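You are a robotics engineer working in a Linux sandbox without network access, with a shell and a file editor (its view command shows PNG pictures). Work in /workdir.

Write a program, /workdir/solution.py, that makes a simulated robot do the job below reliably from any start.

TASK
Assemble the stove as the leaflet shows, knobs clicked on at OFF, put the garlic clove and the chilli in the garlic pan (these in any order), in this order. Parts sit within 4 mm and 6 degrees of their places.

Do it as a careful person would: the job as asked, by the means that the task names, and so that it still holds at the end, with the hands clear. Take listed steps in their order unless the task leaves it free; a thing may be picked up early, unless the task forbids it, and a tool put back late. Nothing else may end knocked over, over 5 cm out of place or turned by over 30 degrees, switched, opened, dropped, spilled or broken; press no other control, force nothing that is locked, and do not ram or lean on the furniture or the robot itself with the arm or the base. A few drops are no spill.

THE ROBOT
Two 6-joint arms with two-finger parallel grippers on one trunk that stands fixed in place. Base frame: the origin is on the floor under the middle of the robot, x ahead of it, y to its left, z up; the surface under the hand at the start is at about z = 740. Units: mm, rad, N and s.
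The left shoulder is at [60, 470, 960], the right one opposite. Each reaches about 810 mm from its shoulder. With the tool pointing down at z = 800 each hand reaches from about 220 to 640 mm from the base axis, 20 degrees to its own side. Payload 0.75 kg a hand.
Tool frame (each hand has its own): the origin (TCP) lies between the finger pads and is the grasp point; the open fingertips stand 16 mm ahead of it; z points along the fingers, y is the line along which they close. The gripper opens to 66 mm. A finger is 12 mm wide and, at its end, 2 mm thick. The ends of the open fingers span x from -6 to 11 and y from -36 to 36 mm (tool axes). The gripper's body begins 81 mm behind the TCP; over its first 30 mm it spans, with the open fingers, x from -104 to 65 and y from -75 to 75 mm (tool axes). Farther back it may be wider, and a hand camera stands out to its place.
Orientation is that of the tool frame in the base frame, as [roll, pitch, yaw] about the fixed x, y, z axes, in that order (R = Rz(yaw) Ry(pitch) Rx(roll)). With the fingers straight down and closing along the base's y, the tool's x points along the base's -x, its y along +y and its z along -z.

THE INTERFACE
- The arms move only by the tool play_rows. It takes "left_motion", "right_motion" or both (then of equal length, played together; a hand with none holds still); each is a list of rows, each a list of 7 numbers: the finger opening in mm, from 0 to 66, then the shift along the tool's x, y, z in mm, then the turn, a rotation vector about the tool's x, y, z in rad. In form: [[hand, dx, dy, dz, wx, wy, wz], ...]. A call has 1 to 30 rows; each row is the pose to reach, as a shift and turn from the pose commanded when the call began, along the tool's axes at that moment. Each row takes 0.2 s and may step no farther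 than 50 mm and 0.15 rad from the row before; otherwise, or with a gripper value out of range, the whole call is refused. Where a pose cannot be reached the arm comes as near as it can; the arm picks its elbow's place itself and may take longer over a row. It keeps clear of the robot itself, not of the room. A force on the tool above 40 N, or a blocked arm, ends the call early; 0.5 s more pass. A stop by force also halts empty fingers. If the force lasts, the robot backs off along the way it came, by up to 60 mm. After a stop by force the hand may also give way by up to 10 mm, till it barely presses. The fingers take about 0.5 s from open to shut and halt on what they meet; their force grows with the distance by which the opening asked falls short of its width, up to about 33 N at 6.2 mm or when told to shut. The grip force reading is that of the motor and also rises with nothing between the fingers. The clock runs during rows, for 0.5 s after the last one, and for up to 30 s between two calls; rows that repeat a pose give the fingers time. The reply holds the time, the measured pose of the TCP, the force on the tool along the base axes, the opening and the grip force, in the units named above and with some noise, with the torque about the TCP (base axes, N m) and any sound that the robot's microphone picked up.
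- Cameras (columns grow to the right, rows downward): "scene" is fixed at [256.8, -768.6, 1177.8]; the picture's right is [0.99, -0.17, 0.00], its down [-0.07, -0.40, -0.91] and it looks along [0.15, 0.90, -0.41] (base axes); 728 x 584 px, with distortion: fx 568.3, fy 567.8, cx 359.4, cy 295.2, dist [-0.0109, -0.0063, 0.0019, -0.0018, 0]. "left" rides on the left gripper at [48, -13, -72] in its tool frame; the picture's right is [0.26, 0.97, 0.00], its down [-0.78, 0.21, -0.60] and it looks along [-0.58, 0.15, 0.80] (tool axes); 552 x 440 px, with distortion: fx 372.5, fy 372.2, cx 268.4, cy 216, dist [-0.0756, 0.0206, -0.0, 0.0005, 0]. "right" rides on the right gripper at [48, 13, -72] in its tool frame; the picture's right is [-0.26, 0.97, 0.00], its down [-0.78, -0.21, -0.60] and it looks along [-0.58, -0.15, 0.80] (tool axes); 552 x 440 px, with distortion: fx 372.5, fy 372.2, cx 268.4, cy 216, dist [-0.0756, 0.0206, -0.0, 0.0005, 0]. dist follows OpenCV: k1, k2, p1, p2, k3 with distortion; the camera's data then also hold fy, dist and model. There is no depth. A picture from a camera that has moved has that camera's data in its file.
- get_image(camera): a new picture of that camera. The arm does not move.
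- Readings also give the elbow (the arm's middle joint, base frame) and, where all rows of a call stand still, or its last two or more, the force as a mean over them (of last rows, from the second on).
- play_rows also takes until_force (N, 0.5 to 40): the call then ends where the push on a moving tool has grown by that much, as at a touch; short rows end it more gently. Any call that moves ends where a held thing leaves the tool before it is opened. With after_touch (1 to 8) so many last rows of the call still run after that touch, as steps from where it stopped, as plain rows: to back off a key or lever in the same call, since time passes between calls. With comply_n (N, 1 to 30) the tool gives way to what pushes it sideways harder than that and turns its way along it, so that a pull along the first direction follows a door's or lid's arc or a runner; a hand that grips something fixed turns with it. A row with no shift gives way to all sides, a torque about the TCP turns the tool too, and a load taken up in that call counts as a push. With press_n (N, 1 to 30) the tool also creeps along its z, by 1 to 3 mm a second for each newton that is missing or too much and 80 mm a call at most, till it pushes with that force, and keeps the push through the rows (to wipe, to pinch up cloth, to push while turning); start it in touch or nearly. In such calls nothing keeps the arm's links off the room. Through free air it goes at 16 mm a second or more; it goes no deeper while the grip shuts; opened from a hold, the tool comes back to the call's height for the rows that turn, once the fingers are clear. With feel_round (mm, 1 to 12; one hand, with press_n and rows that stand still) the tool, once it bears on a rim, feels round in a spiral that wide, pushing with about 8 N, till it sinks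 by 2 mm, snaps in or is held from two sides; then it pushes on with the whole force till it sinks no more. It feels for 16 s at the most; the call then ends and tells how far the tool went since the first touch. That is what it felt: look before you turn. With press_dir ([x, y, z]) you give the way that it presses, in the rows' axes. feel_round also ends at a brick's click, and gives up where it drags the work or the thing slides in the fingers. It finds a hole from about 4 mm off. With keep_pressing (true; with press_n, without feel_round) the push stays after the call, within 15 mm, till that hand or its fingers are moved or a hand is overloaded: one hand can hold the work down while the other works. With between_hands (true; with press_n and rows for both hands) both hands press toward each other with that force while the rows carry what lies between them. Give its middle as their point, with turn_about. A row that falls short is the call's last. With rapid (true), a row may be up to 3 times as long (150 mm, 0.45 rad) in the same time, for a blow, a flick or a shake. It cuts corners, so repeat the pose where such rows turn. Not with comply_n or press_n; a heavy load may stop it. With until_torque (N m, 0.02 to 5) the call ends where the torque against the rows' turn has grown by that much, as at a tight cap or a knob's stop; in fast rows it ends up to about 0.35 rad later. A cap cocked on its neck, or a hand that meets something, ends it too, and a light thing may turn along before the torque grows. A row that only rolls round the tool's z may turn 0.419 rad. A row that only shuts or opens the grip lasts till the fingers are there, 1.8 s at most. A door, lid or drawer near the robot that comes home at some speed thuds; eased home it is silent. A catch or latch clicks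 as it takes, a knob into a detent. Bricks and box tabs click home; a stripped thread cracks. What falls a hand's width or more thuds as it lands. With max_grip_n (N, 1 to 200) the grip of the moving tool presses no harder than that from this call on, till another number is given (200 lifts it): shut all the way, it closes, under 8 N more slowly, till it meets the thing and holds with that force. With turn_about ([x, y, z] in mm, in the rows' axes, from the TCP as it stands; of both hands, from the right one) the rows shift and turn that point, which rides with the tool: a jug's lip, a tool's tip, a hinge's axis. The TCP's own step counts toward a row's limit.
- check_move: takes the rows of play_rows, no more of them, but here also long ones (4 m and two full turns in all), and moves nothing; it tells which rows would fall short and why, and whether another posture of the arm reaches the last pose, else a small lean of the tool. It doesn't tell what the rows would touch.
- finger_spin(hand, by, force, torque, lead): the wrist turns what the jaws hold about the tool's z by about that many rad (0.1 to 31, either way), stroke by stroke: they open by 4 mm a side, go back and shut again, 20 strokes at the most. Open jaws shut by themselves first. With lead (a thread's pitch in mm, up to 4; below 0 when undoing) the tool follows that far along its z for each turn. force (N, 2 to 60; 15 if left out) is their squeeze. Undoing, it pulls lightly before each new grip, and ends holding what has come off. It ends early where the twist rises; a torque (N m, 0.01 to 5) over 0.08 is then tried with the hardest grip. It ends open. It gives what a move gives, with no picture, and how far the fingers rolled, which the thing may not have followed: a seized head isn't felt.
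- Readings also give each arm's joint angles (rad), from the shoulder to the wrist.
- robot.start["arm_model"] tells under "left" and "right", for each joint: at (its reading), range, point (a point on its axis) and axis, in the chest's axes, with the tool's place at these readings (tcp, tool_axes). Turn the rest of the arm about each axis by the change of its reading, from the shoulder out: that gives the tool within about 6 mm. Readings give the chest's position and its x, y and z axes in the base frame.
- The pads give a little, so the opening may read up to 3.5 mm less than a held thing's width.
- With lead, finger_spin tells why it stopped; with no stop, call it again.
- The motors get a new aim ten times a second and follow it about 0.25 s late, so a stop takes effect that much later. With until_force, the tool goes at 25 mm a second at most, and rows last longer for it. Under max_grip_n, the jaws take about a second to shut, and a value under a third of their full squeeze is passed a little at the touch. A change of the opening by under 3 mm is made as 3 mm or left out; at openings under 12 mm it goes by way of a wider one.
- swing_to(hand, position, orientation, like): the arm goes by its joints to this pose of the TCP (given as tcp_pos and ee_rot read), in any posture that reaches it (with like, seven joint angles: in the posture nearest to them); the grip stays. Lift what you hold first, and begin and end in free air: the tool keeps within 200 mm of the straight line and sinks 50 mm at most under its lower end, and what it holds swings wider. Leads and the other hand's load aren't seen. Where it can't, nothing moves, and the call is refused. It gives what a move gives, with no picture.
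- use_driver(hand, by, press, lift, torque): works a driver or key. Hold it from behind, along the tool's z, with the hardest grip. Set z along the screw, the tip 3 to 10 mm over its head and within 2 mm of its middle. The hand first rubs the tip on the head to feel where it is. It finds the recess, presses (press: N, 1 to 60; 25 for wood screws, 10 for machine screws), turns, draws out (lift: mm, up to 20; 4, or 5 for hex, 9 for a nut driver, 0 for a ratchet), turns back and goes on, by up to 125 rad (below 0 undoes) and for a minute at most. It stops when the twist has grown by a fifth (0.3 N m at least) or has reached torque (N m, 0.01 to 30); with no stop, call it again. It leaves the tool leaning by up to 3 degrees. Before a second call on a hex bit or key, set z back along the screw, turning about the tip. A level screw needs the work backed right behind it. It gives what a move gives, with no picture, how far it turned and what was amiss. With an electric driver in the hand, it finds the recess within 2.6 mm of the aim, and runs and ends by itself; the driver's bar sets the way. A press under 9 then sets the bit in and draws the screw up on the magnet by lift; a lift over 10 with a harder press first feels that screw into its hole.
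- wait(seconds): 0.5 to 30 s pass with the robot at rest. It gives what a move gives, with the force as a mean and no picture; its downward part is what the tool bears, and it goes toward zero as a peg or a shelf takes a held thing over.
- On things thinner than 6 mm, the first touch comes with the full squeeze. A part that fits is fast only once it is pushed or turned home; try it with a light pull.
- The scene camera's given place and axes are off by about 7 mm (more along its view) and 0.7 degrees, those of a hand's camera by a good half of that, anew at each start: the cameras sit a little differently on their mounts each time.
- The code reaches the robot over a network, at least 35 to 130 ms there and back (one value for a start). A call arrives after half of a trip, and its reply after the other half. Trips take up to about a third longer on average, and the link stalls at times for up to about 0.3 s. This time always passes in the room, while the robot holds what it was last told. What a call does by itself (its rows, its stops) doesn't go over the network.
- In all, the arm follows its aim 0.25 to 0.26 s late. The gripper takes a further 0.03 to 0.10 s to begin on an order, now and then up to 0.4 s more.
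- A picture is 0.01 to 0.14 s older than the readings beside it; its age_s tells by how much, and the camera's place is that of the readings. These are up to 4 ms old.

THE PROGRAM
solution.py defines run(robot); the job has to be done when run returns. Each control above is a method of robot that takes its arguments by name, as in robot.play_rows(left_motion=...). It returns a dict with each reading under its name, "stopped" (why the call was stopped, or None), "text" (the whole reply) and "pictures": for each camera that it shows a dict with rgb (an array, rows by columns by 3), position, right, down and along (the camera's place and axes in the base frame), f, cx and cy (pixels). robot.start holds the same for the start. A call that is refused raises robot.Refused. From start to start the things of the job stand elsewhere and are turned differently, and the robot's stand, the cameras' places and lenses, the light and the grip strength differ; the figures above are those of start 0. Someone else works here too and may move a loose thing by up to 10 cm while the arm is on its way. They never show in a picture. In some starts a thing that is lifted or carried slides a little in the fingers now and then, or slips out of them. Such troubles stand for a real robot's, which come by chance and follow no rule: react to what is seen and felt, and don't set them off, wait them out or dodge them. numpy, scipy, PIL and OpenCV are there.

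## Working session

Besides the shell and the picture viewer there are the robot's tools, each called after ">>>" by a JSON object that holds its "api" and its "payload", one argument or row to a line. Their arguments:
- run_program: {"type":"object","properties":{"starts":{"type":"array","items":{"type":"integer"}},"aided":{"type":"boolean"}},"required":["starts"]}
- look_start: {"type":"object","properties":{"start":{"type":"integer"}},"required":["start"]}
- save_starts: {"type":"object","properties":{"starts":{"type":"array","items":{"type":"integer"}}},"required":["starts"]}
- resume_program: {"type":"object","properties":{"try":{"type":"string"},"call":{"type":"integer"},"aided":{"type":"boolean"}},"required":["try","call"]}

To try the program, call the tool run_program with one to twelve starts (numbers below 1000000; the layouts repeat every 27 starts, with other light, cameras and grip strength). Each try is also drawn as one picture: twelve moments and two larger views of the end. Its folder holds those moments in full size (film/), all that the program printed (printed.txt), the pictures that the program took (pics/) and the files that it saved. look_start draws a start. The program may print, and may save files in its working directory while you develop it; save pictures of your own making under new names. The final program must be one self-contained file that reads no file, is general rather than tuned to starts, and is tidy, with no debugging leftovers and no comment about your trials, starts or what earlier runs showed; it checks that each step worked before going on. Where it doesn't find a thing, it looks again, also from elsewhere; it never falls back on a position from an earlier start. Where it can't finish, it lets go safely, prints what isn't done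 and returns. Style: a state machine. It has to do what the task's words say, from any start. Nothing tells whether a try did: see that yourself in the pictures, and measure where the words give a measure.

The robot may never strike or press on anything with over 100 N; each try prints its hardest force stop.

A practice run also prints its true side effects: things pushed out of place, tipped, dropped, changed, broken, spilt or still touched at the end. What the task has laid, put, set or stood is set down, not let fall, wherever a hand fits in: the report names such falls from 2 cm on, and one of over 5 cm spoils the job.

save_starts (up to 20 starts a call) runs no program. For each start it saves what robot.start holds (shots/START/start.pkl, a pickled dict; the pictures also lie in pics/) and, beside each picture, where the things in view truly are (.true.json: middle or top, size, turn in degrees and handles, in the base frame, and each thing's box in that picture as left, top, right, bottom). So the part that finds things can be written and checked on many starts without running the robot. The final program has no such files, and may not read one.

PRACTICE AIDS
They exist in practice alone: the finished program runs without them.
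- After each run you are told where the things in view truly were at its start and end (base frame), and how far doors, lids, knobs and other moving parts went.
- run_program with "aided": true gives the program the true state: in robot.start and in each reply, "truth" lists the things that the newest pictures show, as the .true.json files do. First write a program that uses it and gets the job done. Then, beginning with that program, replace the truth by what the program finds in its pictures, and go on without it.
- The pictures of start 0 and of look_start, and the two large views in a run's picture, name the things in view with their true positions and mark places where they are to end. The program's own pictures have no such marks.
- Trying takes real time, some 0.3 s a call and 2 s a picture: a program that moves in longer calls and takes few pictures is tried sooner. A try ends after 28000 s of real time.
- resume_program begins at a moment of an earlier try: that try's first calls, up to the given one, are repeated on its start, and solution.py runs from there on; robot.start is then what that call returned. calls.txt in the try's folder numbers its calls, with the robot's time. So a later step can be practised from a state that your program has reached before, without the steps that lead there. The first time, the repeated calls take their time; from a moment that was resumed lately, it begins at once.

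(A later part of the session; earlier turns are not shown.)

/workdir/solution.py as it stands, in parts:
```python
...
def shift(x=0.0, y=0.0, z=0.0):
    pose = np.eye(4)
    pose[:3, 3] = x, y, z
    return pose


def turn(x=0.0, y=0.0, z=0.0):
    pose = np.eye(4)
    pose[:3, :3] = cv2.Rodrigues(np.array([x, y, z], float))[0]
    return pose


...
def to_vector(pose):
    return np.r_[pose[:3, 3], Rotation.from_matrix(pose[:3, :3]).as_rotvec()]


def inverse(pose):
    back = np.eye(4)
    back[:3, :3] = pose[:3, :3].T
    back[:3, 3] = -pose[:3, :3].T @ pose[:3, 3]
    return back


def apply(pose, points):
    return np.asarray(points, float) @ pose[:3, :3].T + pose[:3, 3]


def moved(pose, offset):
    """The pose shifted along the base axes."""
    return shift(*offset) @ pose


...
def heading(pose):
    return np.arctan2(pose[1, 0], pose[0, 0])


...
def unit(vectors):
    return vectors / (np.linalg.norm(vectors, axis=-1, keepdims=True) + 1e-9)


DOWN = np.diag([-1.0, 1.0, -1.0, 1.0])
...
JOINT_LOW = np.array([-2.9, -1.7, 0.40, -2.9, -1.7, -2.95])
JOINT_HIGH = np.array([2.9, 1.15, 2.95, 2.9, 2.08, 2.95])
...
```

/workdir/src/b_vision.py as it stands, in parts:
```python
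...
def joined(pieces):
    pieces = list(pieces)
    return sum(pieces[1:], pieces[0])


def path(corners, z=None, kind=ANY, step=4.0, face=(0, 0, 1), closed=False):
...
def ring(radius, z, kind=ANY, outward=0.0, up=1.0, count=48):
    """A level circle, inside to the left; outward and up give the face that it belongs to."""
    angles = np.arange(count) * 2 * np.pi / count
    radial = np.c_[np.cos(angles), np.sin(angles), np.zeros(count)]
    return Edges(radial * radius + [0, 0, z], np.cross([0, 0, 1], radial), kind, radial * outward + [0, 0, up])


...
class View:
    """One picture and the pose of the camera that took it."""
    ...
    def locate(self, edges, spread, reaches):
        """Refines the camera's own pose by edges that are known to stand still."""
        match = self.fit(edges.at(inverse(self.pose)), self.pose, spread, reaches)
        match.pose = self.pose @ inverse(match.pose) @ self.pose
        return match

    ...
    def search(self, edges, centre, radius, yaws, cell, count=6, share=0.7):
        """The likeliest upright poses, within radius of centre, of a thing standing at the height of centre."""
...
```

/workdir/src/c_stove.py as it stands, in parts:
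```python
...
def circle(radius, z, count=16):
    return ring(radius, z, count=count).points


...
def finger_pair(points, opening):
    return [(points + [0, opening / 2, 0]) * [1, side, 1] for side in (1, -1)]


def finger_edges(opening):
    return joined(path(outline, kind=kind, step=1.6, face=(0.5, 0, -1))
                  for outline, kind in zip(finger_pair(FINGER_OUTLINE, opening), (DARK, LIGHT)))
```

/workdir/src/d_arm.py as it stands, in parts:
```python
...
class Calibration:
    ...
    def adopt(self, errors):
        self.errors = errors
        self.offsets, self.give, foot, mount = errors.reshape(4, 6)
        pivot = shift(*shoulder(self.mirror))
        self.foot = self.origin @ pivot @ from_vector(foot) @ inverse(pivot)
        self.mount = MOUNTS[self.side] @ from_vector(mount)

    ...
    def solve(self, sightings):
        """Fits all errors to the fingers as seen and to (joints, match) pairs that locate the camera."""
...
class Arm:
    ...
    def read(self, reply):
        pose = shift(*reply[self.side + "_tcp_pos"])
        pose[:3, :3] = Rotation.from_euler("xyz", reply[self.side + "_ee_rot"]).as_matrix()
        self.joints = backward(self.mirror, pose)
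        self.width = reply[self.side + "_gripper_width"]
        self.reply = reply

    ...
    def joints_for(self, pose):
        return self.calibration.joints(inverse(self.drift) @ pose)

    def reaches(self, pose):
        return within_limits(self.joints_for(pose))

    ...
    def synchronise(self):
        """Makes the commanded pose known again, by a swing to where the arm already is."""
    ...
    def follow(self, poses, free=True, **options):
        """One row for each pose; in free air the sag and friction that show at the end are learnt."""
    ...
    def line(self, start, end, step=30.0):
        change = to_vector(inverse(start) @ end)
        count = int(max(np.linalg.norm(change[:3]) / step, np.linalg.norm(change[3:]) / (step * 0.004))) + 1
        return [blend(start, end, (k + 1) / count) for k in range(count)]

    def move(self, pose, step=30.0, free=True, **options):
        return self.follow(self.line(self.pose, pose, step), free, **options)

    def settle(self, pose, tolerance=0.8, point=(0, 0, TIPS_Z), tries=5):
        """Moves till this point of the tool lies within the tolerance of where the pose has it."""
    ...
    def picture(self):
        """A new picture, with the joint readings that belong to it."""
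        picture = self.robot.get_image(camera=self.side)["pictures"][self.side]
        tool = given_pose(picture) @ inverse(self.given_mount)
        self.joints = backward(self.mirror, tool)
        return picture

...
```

View /workdir/view/a.png

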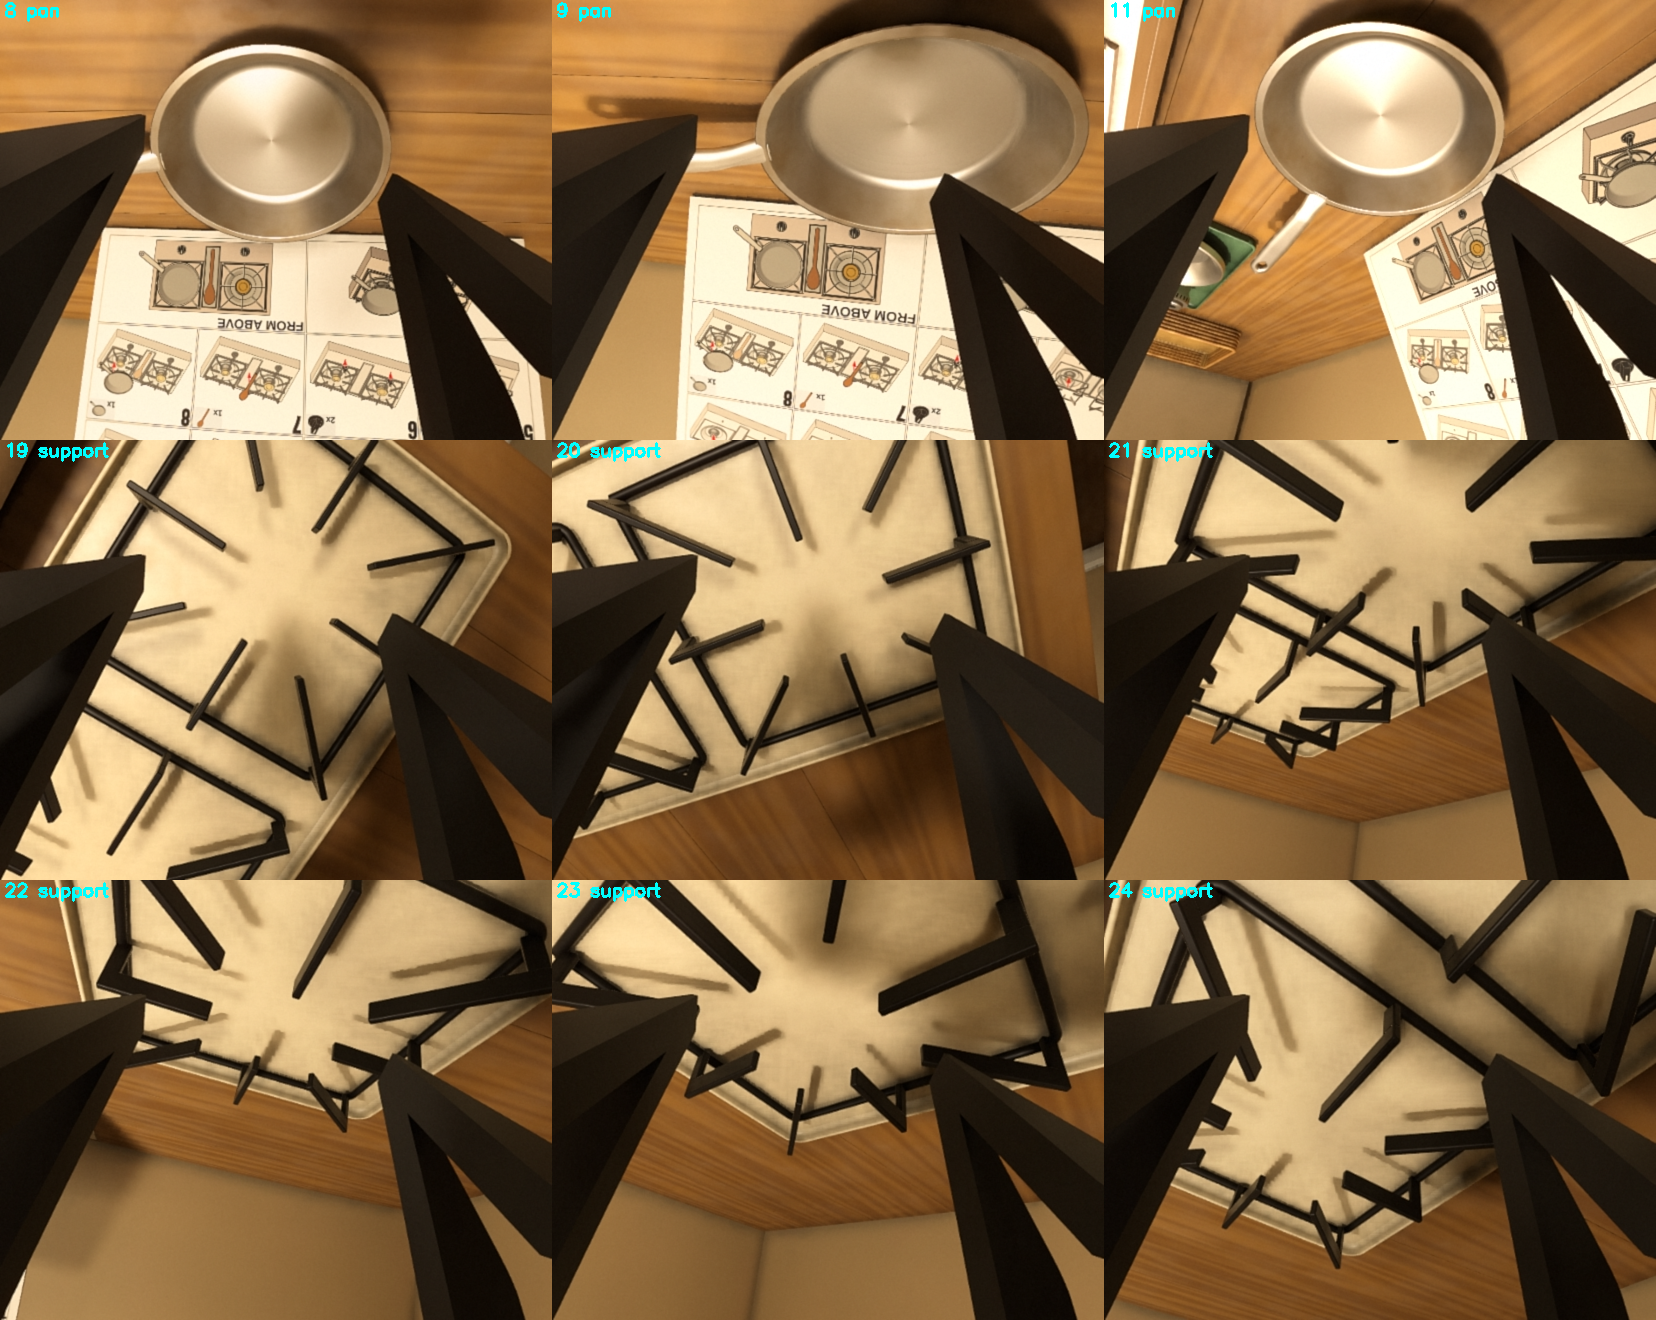

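```bash
cd /workdir && cat > src/e_parts.py <<'E'


# ---------------------------------------------------------------- the kinds of parts

class Solid:
    """An upright block with rounded corners, or a ring if it is hollow, in its owner's frame."""

    def __init__(self, top, radius=0.0, half=(0, 0), at=(0, 0), hollow=-np.inf):
        self.top, self.radius, self.half, self.at, self.hollow = top, radius, np.array(half), np.array(at), hollow

    def distance(self, points):
        plan = points[:, :2] - self.at
        beyond = np.abs(plan) - self.half
        aside = np.linalg.norm(np.maximum(beyond, 0), axis=1) + np.minimum(beyond.max(1), 0) - self.radius
        return np.maximum(np.maximum(aside, self.hollow - np.linalg.norm(plan, axis=1)), points[:, 2] - self.top)

    def corners(self):
        plan = circle(self.radius, 0, 12) + np.sign(circle(1, 0, 12).round(3)) * np.r_[self.half, 0] + np.r_[self.at, 0]
        return np.r_[plan, plan + [0, 0, self.top]]


def pinch(point, past, tilt=0.0, slope=0.0):
    """Tool pose that pinches across y at a point, with the fingertips that far past it.

    The fingers lean by tilt about the line of closing, and that line rises toward -y by slope.
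    """
    return shift(*point) @ turn(x=-slope) @ turn(y=tilt) @ DOWN @ shift(-PADS_X, 0, past - TIPS_Z)


def pinches(point, lowest, headings, tilts):
    """Level pinches round a point whose fingertips reach down to the height lowest."""
    return [shift(*point) @ turn(z=way) @ pinch((0, 0, 0), (point[2] - lowest - 5 * abs(np.sin(tilt))) / np.cos(tilt), tilt)
            for way in headings for tilt in tilts]


def rim_pinches(radius, height, past, slope, bearings, tilts):
    """Pinches on a sloping wall, with the hand either way round."""
    return [turn(z=bearing - np.pi / 2) @ pinch((0, radius, height), past, tilt, slope)
            @ shift(PADS_X) @ turn(z=flip) @ shift(-PADS_X)
            for bearing in bearings for tilt in tilts for flip in (0, np.pi)]


ROUND = np.arange(24) * np.pi / 12
BOTH_WAYS = (0, np.pi)
TILTS = (0, -0.15, 0.15, -0.3, 0.3, -0.45, -0.58)


class Kind:
    """What a sort of part looks like, the room that it takes and how it is held."""

    def __init__(self, name, edges, solids, grasps, width, gape, period=0.0, colour=None, force=200.0):
        self.name, self.edges, self.solids, self.grasps = name, edges, solids, grasps
        self.width, self.gape, self.period, self.colour, self.force = width, gape, period, colour, force
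        self.corners = np.concatenate([solid.corners() for solid in solids])
        self.radius = np.linalg.norm(self.corners[:, :2], axis=1).max()
        self.height = self.corners[:, 2].max()

    def refine(self, view, pose, spread, reaches=(8, 5, 3, 2)):
        spread = np.array(spread, float)
        if not self.period:
            spread[5] = 1e-4
        return view.fit(self.edges, pose, spread, reaches)

    def candidates(self, view, centre, radius):
        """Matches of this kind standing about centre, the best first."""
        cell = float(np.clip(self.radius / 18, 1.3, 3.0))
        yaws = np.arange(0, self.period, min(0.2, 2.2 * cell / self.radius)) if self.period else [0.0]
        edges = self.edges[::max(1, len(self.edges.points) // 90) | 1]
        matches = [self.refine(view, pose, (5, 5, 2, 0.015, 0.015, 0.15))
                   for pose in view.search(edges, centre, radius, yaws, cell, 4, 0.5)]
        return sorted(matches, key=lambda match: -match.found)


def head(name, crown, spigot, bore):
    edges = (ring(bore, 43.5, DARK, count=20) + ring(spigot - 1.4, 43.5, count=36) + ring(crown, 36.6)
             + ring(spigot, 37, outward=1, up=0, count=36) + ring(crown, 25.5, outward=1, up=-0.2))
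    return Kind(name, edges, [Solid(43.5, crown)], pinches((0, 0, 31), 22, ROUND, TILTS), 2 * crown, OPEN)


def cap(name, radius, groove=None):
    edges = (ring(radius - 0.3, 6.5, outward=-1, up=-0.1, count=64) + ring(radius, 0.3, outward=1, up=0.1, count=64)
             + ring(radius - 0.2, 6.5, count=32))
    return Kind(name, edges, [Solid(11, radius)], pinches((0, 0, 3.5), 0.5, ROUND, TILTS), 2 * radius, OPEN)


def support_edges():
    arms = []
    for k in range(8):
        inner, outer = (51, 126) if k % 2 else (34.4, 90)
        lines = [path([(inner, 1.8), (inner, -1.8)], 33.6, DARK, face=(1, 0, 0.3))]
        for side in (1, -1):
            lines += [path([(inner + 1, 1.8 * side), (outer - 8, 1.8 * side)], 33.6, side, 5.5, (0, -side, 0.3)),
                      path([(inner + 1, 1.8 * side), (outer - 14, 1.8 * side)], 24.1, side, 5.5, (0, side, 0)),
                      path([(inner + 1, 1.8 * side), (outer - 8, 1.8 * side)], 31, side, 14)[:0]]
            if k % 2 == 0:
                lines.append(rod((88.3, 8 * side, 3), (88.3, 80 * side, 3), 2.7, DARK, 8))
        arms.append(joined(lines).at(turn(z=k * np.pi / 4)))
    return joined(arms)


SPOON_SIDE = [(-108, 6.5), (-100, 7.5), (20, 7.5), (30, 8), (40, 11), (50, 15), (60, 18.5), (70, 21), (80, 22), (90, 21),
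              (100, 17), (106, 11), (110, 0)]

BOWL = Kind("drip bowl", ring(75.7, 25.5, count=72) + ring(33, 2, count=36) + ring(51, 2, count=48)
            + ring(75.7, 17.5, outward=1, up=-0.1, count=48), [Solid(27, 76, hollow=55)],
            rim_pinches(73.2, 19.8, 8, 0.75, ROUND, (0, -0.3, 0.3)), 6, 24)
LARGE_HEAD, SMALL_HEAD = head("large burner head", 28, 21.3, 8.1), head("small burner head", 22, 15.5, 6.6)
LARGE_CAP, SMALL_CAP = cap("large burner cap", 29), cap("small burner cap", 23)
SUPPORT = Kind("pan support", support_edges(), [Solid(34, half=(91, 91))],
               [turn(z=way) @ grasp for way in ROUND[::6] for grasp in pinches((43, 0, 29), 20, BOTH_WAYS, TILTS)],
               4, 28, np.pi / 2)
KNOB = Kind("stove knob", ring(19, 0.5, DARK, outward=1, up=0.45, count=40) + ring(18.5, 3, DARK, count=20)
            + path([(16, 1.4), (3.5, 1.4), (3.5, -1.4), (16, -1.4)], 25, LIGHT, 1.5, closed=True),
            [Solid(25, 19)], pinches((0, 0, 17), 8.5, BOTH_WAYS, TILTS), 11, 30, 2 * np.pi)
SPOON = Kind("stirring spoon", path(SPOON_SIDE + [(x, -y) for x, y in SPOON_SIDE[-2::-1]], 6, closed=True, step=5),
             [Solid(11, 7.5, (102, 0)), Solid(11, 22, (8, 0), (80, 0))],
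             [grasp for x in (15, -60) for grasp in pinches((x, 0, 5), -0.5, BOTH_WAYS, TILTS)], 15, 32, 2 * np.pi)
PAN = Kind("garlic pan", ring(86.3, 36.6, count=72) + ring(80.6, 36.3, count=60) + ring(63.2, 3, outward=-1, up=0.8, count=36)
           + joined(path([(98, 9.5 * side, 45), (205, 8 * side, 59)], step=6) for side in (1, -1)),
           [Solid(38, 87, hollow=66), Solid(60, 10, (62, 0), (145, 0))],
           rim_pinches(78.5, 26, 12, 0.5, ROUND[2:-1], (0, -0.25, 0.25, -0.5, 0.5)), 5, 26, 2 * np.pi)
E
cat > src/f_scene.py <<'E'


# ---------------------------------------------------------------- what stands where, and ways round it

def box_points(xs, ys, zs):
    return np.array(list(itertools.product(xs, ys, zs)), float)


HAND_BODY = np.r_[box_points((-30, 0, 33), np.linspace(-78, 78, 9), (-76, -105)),
                  box_points((47, 68), (-28, 0, 28), (-70, -97)),
                  box_points((-112, -85, -55), (-30, 0, 30), (-95, -140)),
                  box_points((-35, 35), (-35, 35), (-140, -180, -220))]
FINGER_BODY = np.array([(-2, 1, 16), (8, 1, 16), (3, 3, 16), (-8, 2, 0), (12, 2, 0), (3, 10, 0), (-15, 3, -20),
                        (16, 3, -20), (3, 19, -20), (-24, 4, -42), (28, 4, -42), (-20, 27, -42), (26, 27, -42)], float)


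class Thing:
    """A part that has been seen."""

    def __init__(self, kind, pose, merit=1.0):
        self.kind, self.pose, self.merit = kind, pose, merit


class Scene:
    """The things seen so far, in the stove's frame."""

    FIXTURES = [Solid(TABLE_Z + 3, 5000), Solid(TOP_Z, half=(HALF_DEPTH, HALF_WIDTH)),
                Solid(TOP_Z + 11, 3, at=(SPINDLE_X, SIDE_Y)), Solid(TOP_Z + 11, 3, at=(SPINDLE_X, -SIDE_Y))]

    def __init__(self):
        self.things = []

    def distance(self, points, but=None):
        """How far each point is from all that is known but one thing."""
        distances = [solid.distance(points) for solid in self.FIXTURES]
        for thing in self.things:
            if thing is not but:
                local = apply(inverse(thing.pose), points)
                distances += [solid.distance(local) for solid in thing.kind.solids]
        return np.min(distances, axis=0)

    def room(self, tools, opening, but=None, load=None):
        """The least room round the hand at these poses, and round the points of a load given in its frame."""
        def least(points, skipped):
            return self.distance(np.concatenate([apply(tool, points) for tool in tools]), skipped).min()

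        fingers = np.concatenate(finger_pair(FINGER_BODY, opening))
        if load is not None:
            return min(least(np.r_[HAND_BODY, fingers, load], but), np.inf)
        return min(least(HAND_BODY, None), least(fingers, but) + 8)


def aimed(arm, target, distance, swing, pitch, row=-0.2):
    """Tool pose that shows the target from that far off, at that height in the picture."""
    toward = np.asarray(target) - arm.shoulder
    tool = turn(z=np.arctan2(toward[1], toward[0]) + swing) @ turn(y=-pitch) @ DOWN
    return moved(tool, target - apply(tool @ arm.calibration.mount, distance * unit(np.array([0, row, 1]))))


def viewpoint(arm, scene, target, distance, swing=0.0, pitch=-0.35):
    """The free and reachable pose for a look at the target that comes nearest to this swing and pitch."""
    choices = itertools.product((0, -0.4, 0.4, -0.8, 0.8), np.arange(-0.6, 0.95, 0.1), (1, 1.2, 1.45, 1.75, 0.85))
    for more, tilt, scale in sorted(choices, key=lambda c: abs(c[0]) + 1.5 * abs(c[1] - pitch) + 2 * abs(c[2] - 1)):
        pose = aimed(arm, target, distance * scale, swing + more, tilt)
        if arm.reaches(pose) and pose[2, 3] > TABLE_Z + 85 and scene.room([pose], OPEN, load=np.zeros((0, 3))) > 30:
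            return pose
    return None


def route(arm, scene, goal, but=None, load=np.zeros((0, 3))):
    """Poses that lead to the goal: up as far as need be, across by the joints, and down."""
    start = arm.pose
    opening = max(arm.width, arm.opening)
    wanted = min(22.0, scene.room([start], opening, but, load) - 1, scene.room([goal], opening, but, load) - 1)
    low = min(start[2, 3], goal[2, 3])
    for height in low + np.arange(0, 260, 15):
        ends = [moved(pose, (0, 0, max(0.0, height - pose[2, 3]))) for pose in (start, goal)]
        first, last = (np.clip(arm.joints_for(pose), JOINT_LOW, JOINT_HIGH) for pose in ends)
        count = int(np.max(np.abs(last - first) / [0.07, 0.08, 0.1, 0.12, 0.12, 0.13])) + 2
        across = [arm.drift @ arm.calibration.tool(joints) for joints in np.linspace(first, last, count)]
        if scene.room(across, opening, but, load) >= wanted:
            break
    return arm.line(start, across[0], 25)[:-1] + across + arm.line(across[-1], goal, 20)
E
cat > src/g_setup.py <<'E'


# ---------------------------------------------------------------- finding the stove and calibrating the arms on it

def match_fingers(pictures, side):
    """The camera's pose in the tool frame, from the outline of the open fingers in several pictures."""
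    brightest = dict(pictures[0], rgb=np.max([picture["rgb"] for picture in pictures], axis=0))
    return View(brightest, MOUNTS[side]).locate(finger_edges(OPEN), (3.5, 2.5, 4, 0.004, 0.004, 0.004), (35, 25, 16, 8, 4, 2))


def locate_roughly(view, stove):
    """Locates the camera in the stove's frame, given a rough pose of the stove."""
    view = copy.copy(view)
    view.pose = inverse(stove) @ view.pose
    return view.locate(STOVE, (20, 20, 15, 0.08, 0.08, 0.08), (30, 20, 12, 6, 3, 2))


def evidence(match):
    return match.seen * (match.found - 0.5)


def find_stove(views):
    """The stove's pose that the views agree on best, or None."""
    best, least = None, 0.2
    for view in views:
        eye, along = view.pose[:3, 3], view.pose[:3, 2]
        middle = eye + along * (TOP_Z - eye[2]) / along[2]
        for stove in view.search(STOVE[::2], (middle[0], middle[1], 0), 330, np.arange(-0.4, 0.41, 0.1), 7, 6, 0.15):
            total = sum(max(0, evidence(locate_roughly(other, stove))) for other in views)
            if total > least:
                best, least = stove, total
    return best


def sight_stove(view, trusted):
    """Locates the camera by the bare stove, or gives None; unless its pose is trusted, the stove is sought."""
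    if trusted:
        match = view.locate(STOVE, (5, 5, 5, 0.02, 0.02, 0.02), (12, 6, 3, 2))
    else:
        stoves = [np.eye(4)] + view.search(STOVE[::2], (0, 0, 0), 70, (-0.08, 0, 0.08), 6, 3, 0.1)
        match = max((locate_roughly(view, stove) for stove in stoves), key=evidence)
    return match if match.seen > 0.1 and match.found > 0.7 else None


def calibrate(arm, shots):
    """Fits the arm's calibration to (picture, joints) pairs; tells how many of them show the stove."""
    arm.calibration.finger_match = match_fingers([picture for picture, _ in shots], arm.side)
    for trusted in (False, True):
        matches = [(joints, sight_stove(arm.view(picture, joints), trusted)) for picture, joints in shots]
        sightings = [(joints, match) for joints, match in matches if match]
        arm.calibration.solve(sightings)
    return len(sightings)


CALIBRATION_VIEWS = {
    "left": [((35, -130), 260, 0.7, -0.2), ((-60, -130), 230, -0.5, -0.5), ((20, -130), 230, 0.0, 0.35),
             ((0, 0), 300, -1.2, -0.1), ((35, 130), 250, 1.2, -0.3), ((35, 130), 250, -0.3, 0.4),
             ((-40, 130), 280, 0.0, -0.6)],
    "right": [((-40, -170), 330, 0.0, 0.1), ((-100, -190), 230, 0.5, 0.3), ((20, -170), 300, -0.6, 0.4),
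              ((-90, -200), 220, -0.3, 0.6), ((0, -160), 350, 0.9, 0.2), ((-120, -220), 260, 0.0, -0.2),
              ((35, -150), 300, 0.2, 0.75)]}
E
mkdir -p dev; cat > dev/log.py <<'E'


# ================= development harness
import pickle, time, traceback
np.set_printoptions(precision=1, suppress=True, linewidth=200)
LOG = []; OUT = open("out.txt", "w")
def note(*a): print(*a, file=OUT, flush=True)
class Proxy:
    def __init__(s, robot): s.r = robot; s.start = robot.start; s.Refused = robot.Refused; s.n = 0; s.truth = robot.start.get("truth"); s.clock = 0
    def __getattr__(s, name):
        def call(**kw):
            s.n += 1
            o = getattr(s.r, name)(**kw); s.truth = o.get("truth") or s.truth; s.clock = o.get("clock", s.clock)
            LOG.append(dict(t="call", n=s.n, name=name, kw=kw, o={k: v for k, v in o.items() if k != "pictures"}))
            for p in o.get("pictures", {}).values(): p["n"] = s.n
            if o.get("stopped") or "press_n" in kw or "sound" in o.get("text", ""):
                note("  #%d" % s.n, name, "STOP" if o.get("stopped") else "", o.get("stopped"), [l for l in o["text"].split("\n") if not l.startswith(("left", "right", "chest", "clock", "truth"))])
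            return o
        return call
_view = Arm.view
def _logged_view(self, picture, joints):
    v = _view(self, picture, joints); v.n = picture.get("n", 0)
    LOG.append(dict(t="view", n=v.n, side=self.side, pose=v.pose, mount=self.calibration.mount, width=self.width, joints=joints, foot=self.calibration.foot))
    return v
Arm.view = _logged_view
def dev(main, robot):
    global ROBOT
    ROBOT = Proxy(robot); t0 = time.process_time()
    try: main(ROBOT)
    except Exception: note(traceback.format_exc()); print("CRASH", traceback.format_exc()[-300:])
    finally: note("cpu", round(time.process_time() - t0)); pickle.dump(LOG, open("log.pkl", "wb"))
E
cat > dev/survey.py <<'E'
def survey_main(robot):
    scene = Scene(); arms = {s: Arm(robot, s) for s in ("left", "right")}; L, R = arms["left"], arms["right"]
    first = {s: [(robot.start["pictures"][s], a.joints)] for s, a in arms.items()}
    for a in arms.values(): a.synchronise()
    R.move(shift(330, -300, 1000) @ DOWN)
    for y in (150, 330):
        L.move(aimed(L, np.array([400, y, TOP_Z]), 320, 0.4, -0.2)); p = L.picture(); first["left"].append((p, L.joints))
    stove = find_stove([L.view(*s) for s in first["left"]]); note("stove", to_vector(stove))
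    for a in arms.values():
        a.calibration.origin = inverse(stove); a.calibration.adopt(a.calibration.errors)
    for s, a in arms.items():
        shots = first[s]
        for (x, y), d, sw, pt in CALIBRATION_VIEWS[s]:
            pose = viewpoint(a, scene, np.array([x, y, TOP_Z]), d, sw, pt)
            if pose is None: note("no view"); continue
            a.follow(route(a, scene, pose)); p = a.picture(); shots.append((p, a.joints))
        n = calibrate(a, shots); c = a.calibration
        note(s, n, len(shots), "off", c.offsets * 1e3, "give", c.give * 1e3, "foot", c.errors[12:15], c.errors[15:18] * 1e3, "mount", c.errors[18:21], c.errors[21:] * 1e3, "stove", inverse(c.foot)[:3, 3], np.degrees(-heading(c.foot)))
        for sh in shots: a.view(*sh)
        if s == "left":
            R.calibration.origin = c.foot; R.calibration.adopt(R.calibration.errors)
            L.follow(route(L, scene, c.foot @ shift(330, 450, 960) @ DOWN))
    for a, pts in ((R, [(330, -80), (330, -270), (480, -270), (480, -80), (630, -80), (630, -270)]), (L, [(380, 620), (580, 620), (690, 400), (690, 220)])):
        for x, y in pts:
            pose = viewpoint(a, scene, apply(a.calibration.foot, (x, y, TRAY_Z)), 280)
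            if pose is None: note("no view"); continue
            a.follow(route(a, scene, pose)); p = a.picture(); a.view(p, a.joints); LOG[-1]["tag"] = "survey"
        if a is R: R.follow(route(R, scene, R.calibration.foot @ shift(330, -350, 960) @ DOWN))
    for x, y, w in ((-100, -50, 0.0), (-100, 60, 0.5)):
        T = shift(x, y, TOP_Z + 40) @ turn(z=w) @ DOWN
        L.follow(route(L, scene, T)); L.settle(T); v = L.view(L.picture(), L.joints)
        m = v.locate(STOVE + LETTERING, (1.5, 1.5, 1.5, .01, .01, .01), (6, 3, 2)); d = to_vector(inverse(v.pose) @ m.pose); note("drift", d[:3], d[3:] * 1e3, m.seen, m.found)
        for h in (26, 22, 19, 16, 13, 10, 7, 4):
            G = shift(x, y, TOP_Z + h) @ turn(z=w) @ DOWN; L.move(G, 4, free=h > 20); note(h, L.pose[:3, 3] - [x, y, TOP_Z], L.reply["left_contact_force"])
        L.move(T)
def run(robot): dev(survey_main, robot)
E
cat > build.sh <<'E'
#!/bin/bash
cd /workdir; cat src/*.py > solution.py
if [ -n "$1" ]; then cat dev/log.py >> solution.py; for f in "$@"; do cat dev/$f.py >> solution.py; done; fi
python3 -c "
import os,tempfile; src=open('solution.py').read(); os.chdir(tempfile.mkdtemp()); exec(compile(src,'solution.py','exec'))" && wc -l solution.py
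E
chmod +x build.sh; ./build.sh survey
```

```text
936 solution.py
```

>>> {"api": "run_program", "payload": {
  "starts": [0,18,23,24],
  "aided": true
}}

```text
start 0: the program ran to its end; ended at 151 s after 87 calls; force stops 3, the hardest at 52 N; side effects: none; picture: runs/008_start0/film.png
truly, at the start (base frame, mm): table stove body middle [429.0, 287.0, 780.0], turned -89.0 degrees; drip bowl middle [627.0, -80.0, 757.0], turned -91.0 degrees; large burner head middle [330.0, -31.0, 766.0], turned -91.0 degrees; large burner cap middle [430.0, -194.0, 749.0], turned -91.0 degrees; pan support middle [605.0, 669.0, 761.0], turned -93.0 degrees; drip bowl middle [455.0, -78.0, 757.0], turned -91.0 degrees; small burner head middle [665.0, -200.0, 766.0], turned -91.0 degrees; small burner cap middle [329.0, -111.0, 749.0], turned -91.0 degrees; pan support middle [397.0, 679.0, 761.0], turned -93.0 degrees; stirring spoon middle [575.0, -262.0, 757.0], turned -91.0 degrees; garlic pan middle [717.0, 193.0, 770.0], turned -91.0 degrees; stove knob middle [328.0, -186.0, 756.0], turned -66.0 degrees; stove knob middle [327.0, -251.0, 756.0], turned -131.0 degrees; garlic clove middle [501.0, -198.0, 753.0], turned -21.0 degrees; pan top [717.0, 257.0, 744.0], turned -91.0 degrees; chilli middle [586.0, -198.0, 752.0], turned 4.0 degrees
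truly, at the end (base frame, mm): table stove body middle [429.0, 287.0, 780.0], turned -89.0 degrees; drip bowl middle [627.0, -80.0, 757.0], turned -91.0 degrees; large burner head middle [330.0, -31.0, 766.0], turned -91.0 degrees; large burner cap middle [430.0, -194.0, 749.0], turned -91.0 degrees; pan support middle [605.0, 669.0, 761.0], turned -93.0 degrees; drip bowl middle [455.0, -78.0, 757.0], turned -91.0 degrees; small burner head middle [665.0, -200.0, 766.0], turned -91.0 degrees; small burner cap middle [329.0, -111.0, 749.0], turned -91.0 degrees; pan support middle [397.0, 679.0, 761.0], turned -93.0 degrees; stirring spoon middle [575.0, -262.0, 757.0], turned -91.0 degrees; garlic pan middle [717.0, 193.0, 770.0], turned -91.0 degrees; stove knob middle [328.0, -186.0, 756.0], turned -66.0 degrees; stove knob middle [327.0, -251.0, 756.0], turned -131.0 degrees; garlic clove middle [501.0, -198.0, 753.0], turned -21.0 degrees; pan top [717.0, 257.0, 744.0], turned -91.0 degrees; chilli middle [586.0, -198.0, 752.0], turned 4.0 degrees

start 18: the program ran to its end; ended at 149 s after 88 calls; force stops 1, the hardest at 44 N; side effects: none; picture: runs/008_start18/film.png
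truly, at the start (base frame, mm): table stove body middle [373.0, 140.0, 780.0], turned -84.0 degrees; drip bowl middle [580.0, -225.0, 757.0], turned -90.0 degrees; large burner head middle [283.0, -180.0, 766.0], turned -90.0 degrees; large burner cap middle [385.0, -342.0, 749.0], turned -90.0 degrees; pan support middle [561.0, 532.0, 761.0], turned -93.0 degrees; drip bowl middle [408.0, -225.0, 757.0], turned -90.0 degrees; small burner head middle [620.0, -345.0, 766.0], turned -90.0 degrees; small burner cap middle [283.0, -260.0, 749.0], turned -90.0 degrees; pan support middle [353.0, 543.0, 761.0], turned -93.0 degrees; stirring spoon middle [531.0, -408.0, 757.0], turned -90.0 degrees; garlic pan middle [663.0, 57.0, 770.0], turned -92.0 degrees; stove knob middle [283.0, -335.0, 756.0], turned -65.0 degrees; stove knob middle [283.0, -400.0, 756.0], turned -130.0 degrees; garlic clove middle [456.0, -345.0, 753.0], turned -20.0 degrees; pan top [665.0, 121.0, 744.0], turned -92.0 degrees; chilli middle [541.0, -344.0, 752.0], turned 5.0 degrees
truly, at the end (base frame, mm): table stove body middle [373.0, 140.0, 780.0], turned -84.0 degrees; drip bowl middle [580.0, -225.0, 757.0], turned -90.0 degrees; large burner head middle [283.0, -180.0, 766.0], turned -90.0 degrees; large burner cap middle [385.0, -342.0, 749.0], turned -90.0 degrees; pan support middle [561.0, 532.0, 761.0], turned -93.0 degrees; drip bowl middle [408.0, -225.0, 757.0], turned -90.0 degrees; small burner head middle [620.0, -345.0, 766.0], turned -90.0 degrees; small burner cap middle [283.0, -260.0, 749.0], turned -90.0 degrees; pan support middle [353.0, 543.0, 761.0], turned -93.0 degrees; stirring spoon middle [531.0, -408.0, 757.0], turned -90.0 degrees; garlic pan middle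 [663.0, 57.0, 770.0], turned -92.0 degrees; stove knob middle [283.0, -335.0, 756.0], turned -65.0 degrees; stove knob middle [283.0, -400.0, 756.0], turned -130.0 degrees; garlic clove middle [456.0, -345.0, 753.0], turned -20.0 degrees; chilli middle [541.0, -344.0, 752.0], turned 5.0 degrees; burner parts tray middle [455.0, -290.0, 746.0], turned -90.0 degrees

start 23: the program ran to its end; ended at 143 s after 87 calls; force stops 4, the hardest at 53 N; side effects: none; picture: runs/008_start23/film.png
truly, at the start (base frame, mm): table stove body middle [437.0, 345.0, 780.0], turned -86.0 degrees; drip bowl middle [631.0, -35.0, 757.0], turned -92.0 degrees; large burner head middle [335.0, 20.0, 766.0], turned -92.0 degrees; large burner cap middle [432.0, -146.0, 749.0], turned -92.0 degrees; pan support middle [609.0, 730.0, 761.0], turned -90.0 degrees; drip bowl middle [459.0, -29.0, 757.0], turned -92.0 degrees; small burner head middle [667.0, -156.0, 766.0], turned -92.0 degrees; small burner cap middle [333.0, -60.0, 749.0], turned -92.0 degrees; pan support middle [401.0, 730.0, 761.0], turned -90.0 degrees; stirring spoon middle [575.0, -216.0, 757.0], turned -92.0 degrees; garlic pan middle [707.0, 249.0, 770.0], turned 89.0 degrees; stove knob middle [330.0, -135.0, 756.0], turned -67.0 degrees; stove knob middle [328.0, -200.0, 756.0], turned -132.0 degrees; garlic clove middle [502.0, -151.0, 753.0], turned -22.0 degrees; pan top [706.0, 185.0, 744.0], turned 89.0 degrees; chilli middle [588.0, -152.0, 752.0], turned 3.0 degrees
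truly, at the end (base frame, mm): table stove body middle [437.0, 345.0, 780.0], turned -86.0 degrees; drip bowl middle [631.0, -35.0, 757.0], turned -92.0 degrees; large burner head middle [335.0, 20.0, 766.0], turned -92.0 degrees; large burner cap middle [432.0, -146.0, 749.0], turned -92.0 degrees; pan support middle [609.0, 730.0, 761.0], turned -90.0 degrees; drip bowl middle [459.0, -29.0, 757.0], turned -92.0 degrees; small burner head middle [667.0, -156.0, 766.0], turned -92.0 degrees; small burner cap middle [333.0, -60.0, 749.0], turned -92.0 degrees; pan support middle [401.0, 730.0, 761.0], turned -90.0 degrees; stirring spoon middle [575.0, -216.0, 757.0], turned -92.0 degrees; garlic pan middle [707.0, 249.0, 770.0], turned 89.0 degrees; stove knob middle [330.0, -135.0, 756.0], turned -67.0 degrees; stove knob middle [328.0, -200.0, 756.0], turned -132.0 degrees; garlic clove middle [502.0, -151.0, 753.0], turned -22.0 degrees; pan top [706.0, 185.0, 744.0], turned 89.0 degrees; chilli middle [588.0, -152.0, 752.0], turned 3.0 degrees

start 24: the program ran to its end; ended at 144 s after 86 calls; force stops 4, the hardest at 59 N; side effects: none; picture: runs/008_start24/film.png
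truly, at the start (base frame, mm): table stove body middle [362.0, 301.0, 780.0], turned -91.0 degrees; drip bowl middle [580.0, -75.0, 757.0], turned -90.0 degrees; large burner head middle [283.0, -30.0, 766.0], turned -90.0 degrees; large burner cap middle [385.0, -192.0, 749.0], turned -90.0 degrees; pan support middle [551.0, 679.0, 761.0], turned -90.0 degrees; drip bowl middle [408.0, -75.0, 757.0], turned -90.0 degrees; small burner head middle [620.0, -195.0, 766.0], turned -90.0 degrees; small burner cap middle [283.0, -110.0, 749.0], turned -90.0 degrees; pan support middle [343.0, 679.0, 761.0], turned -90.0 degrees; stirring spoon middle [531.0, -258.0, 757.0], turned -90.0 degrees; garlic pan middle [659.0, 229.0, 770.0], turned -91.0 degrees; stove knob middle [283.0, -185.0, 756.0], turned -65.0 degrees; stove knob middle [283.0, -250.0, 756.0], turned -130.0 degrees; garlic clove middle [456.0, -195.0, 753.0], turned -20.0 degrees; pan top [661.0, 293.0, 744.0], turned -91.0 degrees; chilli middle [541.0, -194.0, 752.0], turned 5.0 degrees
truly, at the end (base frame, mm): table stove body middle [362.0, 301.0, 780.0], turned -91.0 degrees; drip bowl middle [580.0, -75.0, 757.0], turned -90.0 degrees; large burner head middle [283.0, -30.0, 766.0], turned -90.0 degrees; large burner cap middle [385.0, -192.0, 749.0], turned -90.0 degrees; pan support middle [551.0, 679.0, 761.0], turned -90.0 degrees; drip bowl middle [408.0, -75.0, 757.0], turned -90.0 degrees; small burner head middle [620.0, -195.0, 766.0], turned -90.0 degrees; small burner cap middle [283.0, -110.0, 749.0], turned -90.0 degrees; pan support middle [343.0, 679.0, 761.0], turned -90.0 degrees; stirring spoon middle [531.0, -258.0, 757.0], turned -90.0 degrees; garlic pan middle [659.0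, 229.0, 770.0], turned -91.0 degrees; stove knob middle [283.0, -185.0, 756.0], turned -65.0 degrees; stove knob middle [283.0, -250.0, 756.0], turned -130.0 degrees; garlic clove middle [456.0, -195.0, 753.0], turned -20.0 degrees; chilli middle [541.0, -194.0, 752.0], turned 5.0 degrees; dishcloth middle [364.0, -503.0, 753.0], its own corners [[505.0, -470.0, 741.0], [444.0, -615.0, 741.0], [248.0, -498.0, 741.0], [300.0, -342.0, 741.0]], 41% lying open
```

```bash
cd /workdir; cut -c1-330 runs/008_start0/out.txt; for s in 18 23 24; do grep -v "^[0-9]* \[\|#" runs/008_start$s/out.txt | cut -c1-260;  grep  "^[0-9]* \[" runs/008_start$s/out.txt | head -8 | cut -d']' -f1 | tr '\n' ' '; done
```

```text
stove [444.6 280.1   0.    0.    0.    0. ]
left 10 10 off [  0.1   4.2 -14.5  20.9  36.    9.5] give [-0.   0.2  1.2 14.6 -4.2  0. ] foot [24.4 -1.2 -2.1] [-3.8  4.4 -6.2] mount [ 0.1 -1.3 -1. ] [-3.2  1.   4.7] stove [425.6 287.2   3. ] 0.3557414625327753
right 7 8 off [ -0.1  -1.2  -9.2  24.9 -35.7  -0.6] give [  0.   -0.    0.5 -21.3   4.7  -0. ] foot [-19.4  -1.8  -1.6] [ -0.1   2.  -13.7] mount [-1.1  2.8  6.1] [-1.8 -3.8  9.2] stove [436.4 294.4   5.5] 1.1398947648558484
drift [ 0.1  0.4 -0.4] [ 3.3 10.4  1.8] 0.1742857142857143 0.5491803278688525
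26 [ 0.3  0.4 25.2] [0.6, -0.4, 2.5]
22 [-0.3  0.9 20.4] [-1.3, 1.9, 0.6]
19 [-0.   0.4 18.4] [-0.4, 0.4, 2.6]
16 [ 0.7 -0.5 16.3] [0.7, 0.1, 1.4]
13 [ 0.8 -0.5 14.7] [-0.5, 0.6, 7.9]
10 [ 0.9 -0.5 14.6] [-1.0, 1.8, 16.4]
7 [ 1.  -0.5 14.5] [-3.3, 3.2, 23.9]
4 [ 1.  -0.5 14.5] [-4.7, 4.3, 29.8]
drift [-0.8 -1.5 -0.7] [-5.8 11.  -8.7] 0.3142857142857143 0.44545454545454544
26 [ 0.6 -0.4 25.5] [0.6, 0.7, 1.6]
22 [ 0.3 -0.9 22.3] [0.5, 0.1, 2.3]
19 [ 0.6 -1.  22. ] [-3.9, 1.6, 14.2]
16 [ 0.9 -1.2 21.7] [-6.7, 3.3, 24.1]
13 [ 1.3 -1.2 21.4] [-8.6, 4.8, 31.3]
  #84 play_rows STOP stopped in row 4 (left hand): the force on the tool passed its limit at 45 N (the readings are from after the stop); the commanded pose is now the measured one ['stops so far: 1, the hardest at 45 N', 'stopped in row 4 (left hand): the force on the tool passed its limit at 45 N (the readings are from after t
10 [ 1.  -1.  21.7] [-2.4, 2.2, 5.9]
  #85 play_rows STOP stopped in row 5 (left hand): the force on the tool passed its limit at 52 N (the readings are from after the stop); the commanded pose is now the measured one ['stops so far: 2, the hardest at 52 N', 'stopped in row 5 (left hand): the force on the tool passed its limit at 52 N (the readings are from after t
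7 [ 1.9 -1.5 21.4] [-4.5, 1.2, 7.6]
  #86 play_rows STOP stopped in row 5 (left hand): the force on the tool passed its limit at 47 N (the readings are from after the stop); the commanded pose is now the measured one ['stops so far: 3, the hardest at 52 N', 'stopped in row 5 (left hand): the force on the tool passed its limit at 47 N (the readings are from after t
4 [ 3.  -2.3 21.4] [1.0, 0.6, 0.8]
cpu 11
stove [378.2 126.4   0.    0.    0.    0.1]
left 10 10 off [  0.    4.9 -10.4  -0.8  47.5  25.2] give [ 0.  -0.2 -0.   1.1 -8.2  0. ] foot [ 14.9 -12.   -2.7] [-4.8  5.4 -3.9] mount [-0.3 -0.4  1.1] [2.  3.9 4.1] stove [369.8 144.2   2.8] 5.954006849399934
right 7 8 off [ -0.2 -11.7   2.3  47.6 -41.   -8.9] give [ -0.    0.2   1.2 -10.3  -4.1  -0. ] foot [-15.    2.6  -0.6] [ -0.4   0.8 -16.7] mount [-5.3 -0.6 -5.8] [2.  3.9 4.9] stove [375.3 147.4   3.9] 6.912990387708988
drift [ 1.2  0.8 -0.5] [ 2.6 -0.8  0.3] 0.17142857142857143 0.7166666666666667
drift [ 0.5  1.1 -0.2] [4.  1.3 0. ] 0.30714285714285716 0.8604651162790697
cpu 9
26 [ 0.5  0.7 24.1 22 [ 0.   0.2 21.6 19 [-0.2 -0.3 19.7 16 [-0.6 -0.9 15.8 13 [-0.5 -0.5 14.2 10 [-0.4 -0.5 14.2 7 [-0.3 -0.5 14.2 4 [-0.2 -0.5 14.1 stove [418.8 326.    0.    0.    0.    0. ]
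left 10 10 off [  1.    5.2  -9.1 -86.4 -15.4  84. ] give [ 0.  -0.   0.7  5.  -5.2  0. ] foot [-9.9  5.8 -1.4] [   3.2    2.7 -102.1] mount [-0.7  0.   5.3] [-3.5  7.  -1. ] stove [444.7 355.6   2.8] 5.850676802525494
right 6 8 off [  0.4  -4.4   7.1 -28.8 -21.9  -7.4] give [  0.    0.3   0.2 -11.3   5.1  -0. ] foot [28.   8.8  3.7] [-2.8 -1.5 37.4] mount [0.3 1.3 2.8] [ 3.6 -7.  -0.1] stove [445.6 335.7   0.8] 3.7057929984061784
drift [-0.5  1.7  0.8] [ 5.7 10.7  0.8] 0.14857142857142858 0.5192307692307693
drift [ 1.6 -0.8 -0.5] [-2.2 -0.  -3.2] 0.2885714285714286 0.8415841584158416
cpu 10
26 [-1.5  1.5 23.5 22 [ 3.1 -1.8 23.  19 [-1.2  0.9 17.5 16 [-1.4  1.8 15.  13 [-1.2  1.8 15.  10 [-1.1  1.9 14.9 7 [-1.   1.9 14.9 4 [-1.3  1.8 15.1 stove [378.1 289.9   0.    0.    0.    0. ]
left 10 10 off [-0.4  6.3 -9.1 59.1 43.7  6.7] give [ 0.  -0.2 -0.7  0.8 -4.5 -0. ] foot [ 19.2 -13.2  -3.3] [-2.5 -0.6 37.5] mount [ 4.6  1.4 -8.9] [ 2.7 -2.  -6.5] stove [351.9 294.5   2.7] -2.1459633790822505
right 7 8 off [ -0.1  -4.4  -5.8 -23.5  -5.2  -1. ] give [  0.    0.4   0.5 -13.    4.9   0. ] foot [-22.1  -1.8   1.8] [-0.8  4.5 -7.6] mount [ 2.1  3.4 -4.6] [ 4.2 -2.8 -0.9] stove [372.5 299.4   2.9] -1.708681070739994
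drift [ 0.3  1.1 -0.7] [7.1 0.5 3.5] 0.18428571428571427 0.7286821705426356
drift [-0.4  0.4 -1. ] [ 1.   1.9 -1.1] 0.3385714285714286 0.8481012658227848
cpu 10
26 [-0.9  0.3 25.6 22 [-0.3  0.4 21.6 19 [-0.2 -0.3 19.  16 [-0.3  0.5 15.9 13 [-0.2  0.2 14.3 10 [-0.1  0.2 14.2 7 [ 0.1  0.3 14.1 4 [ 0.2  0.4 14.1 
```

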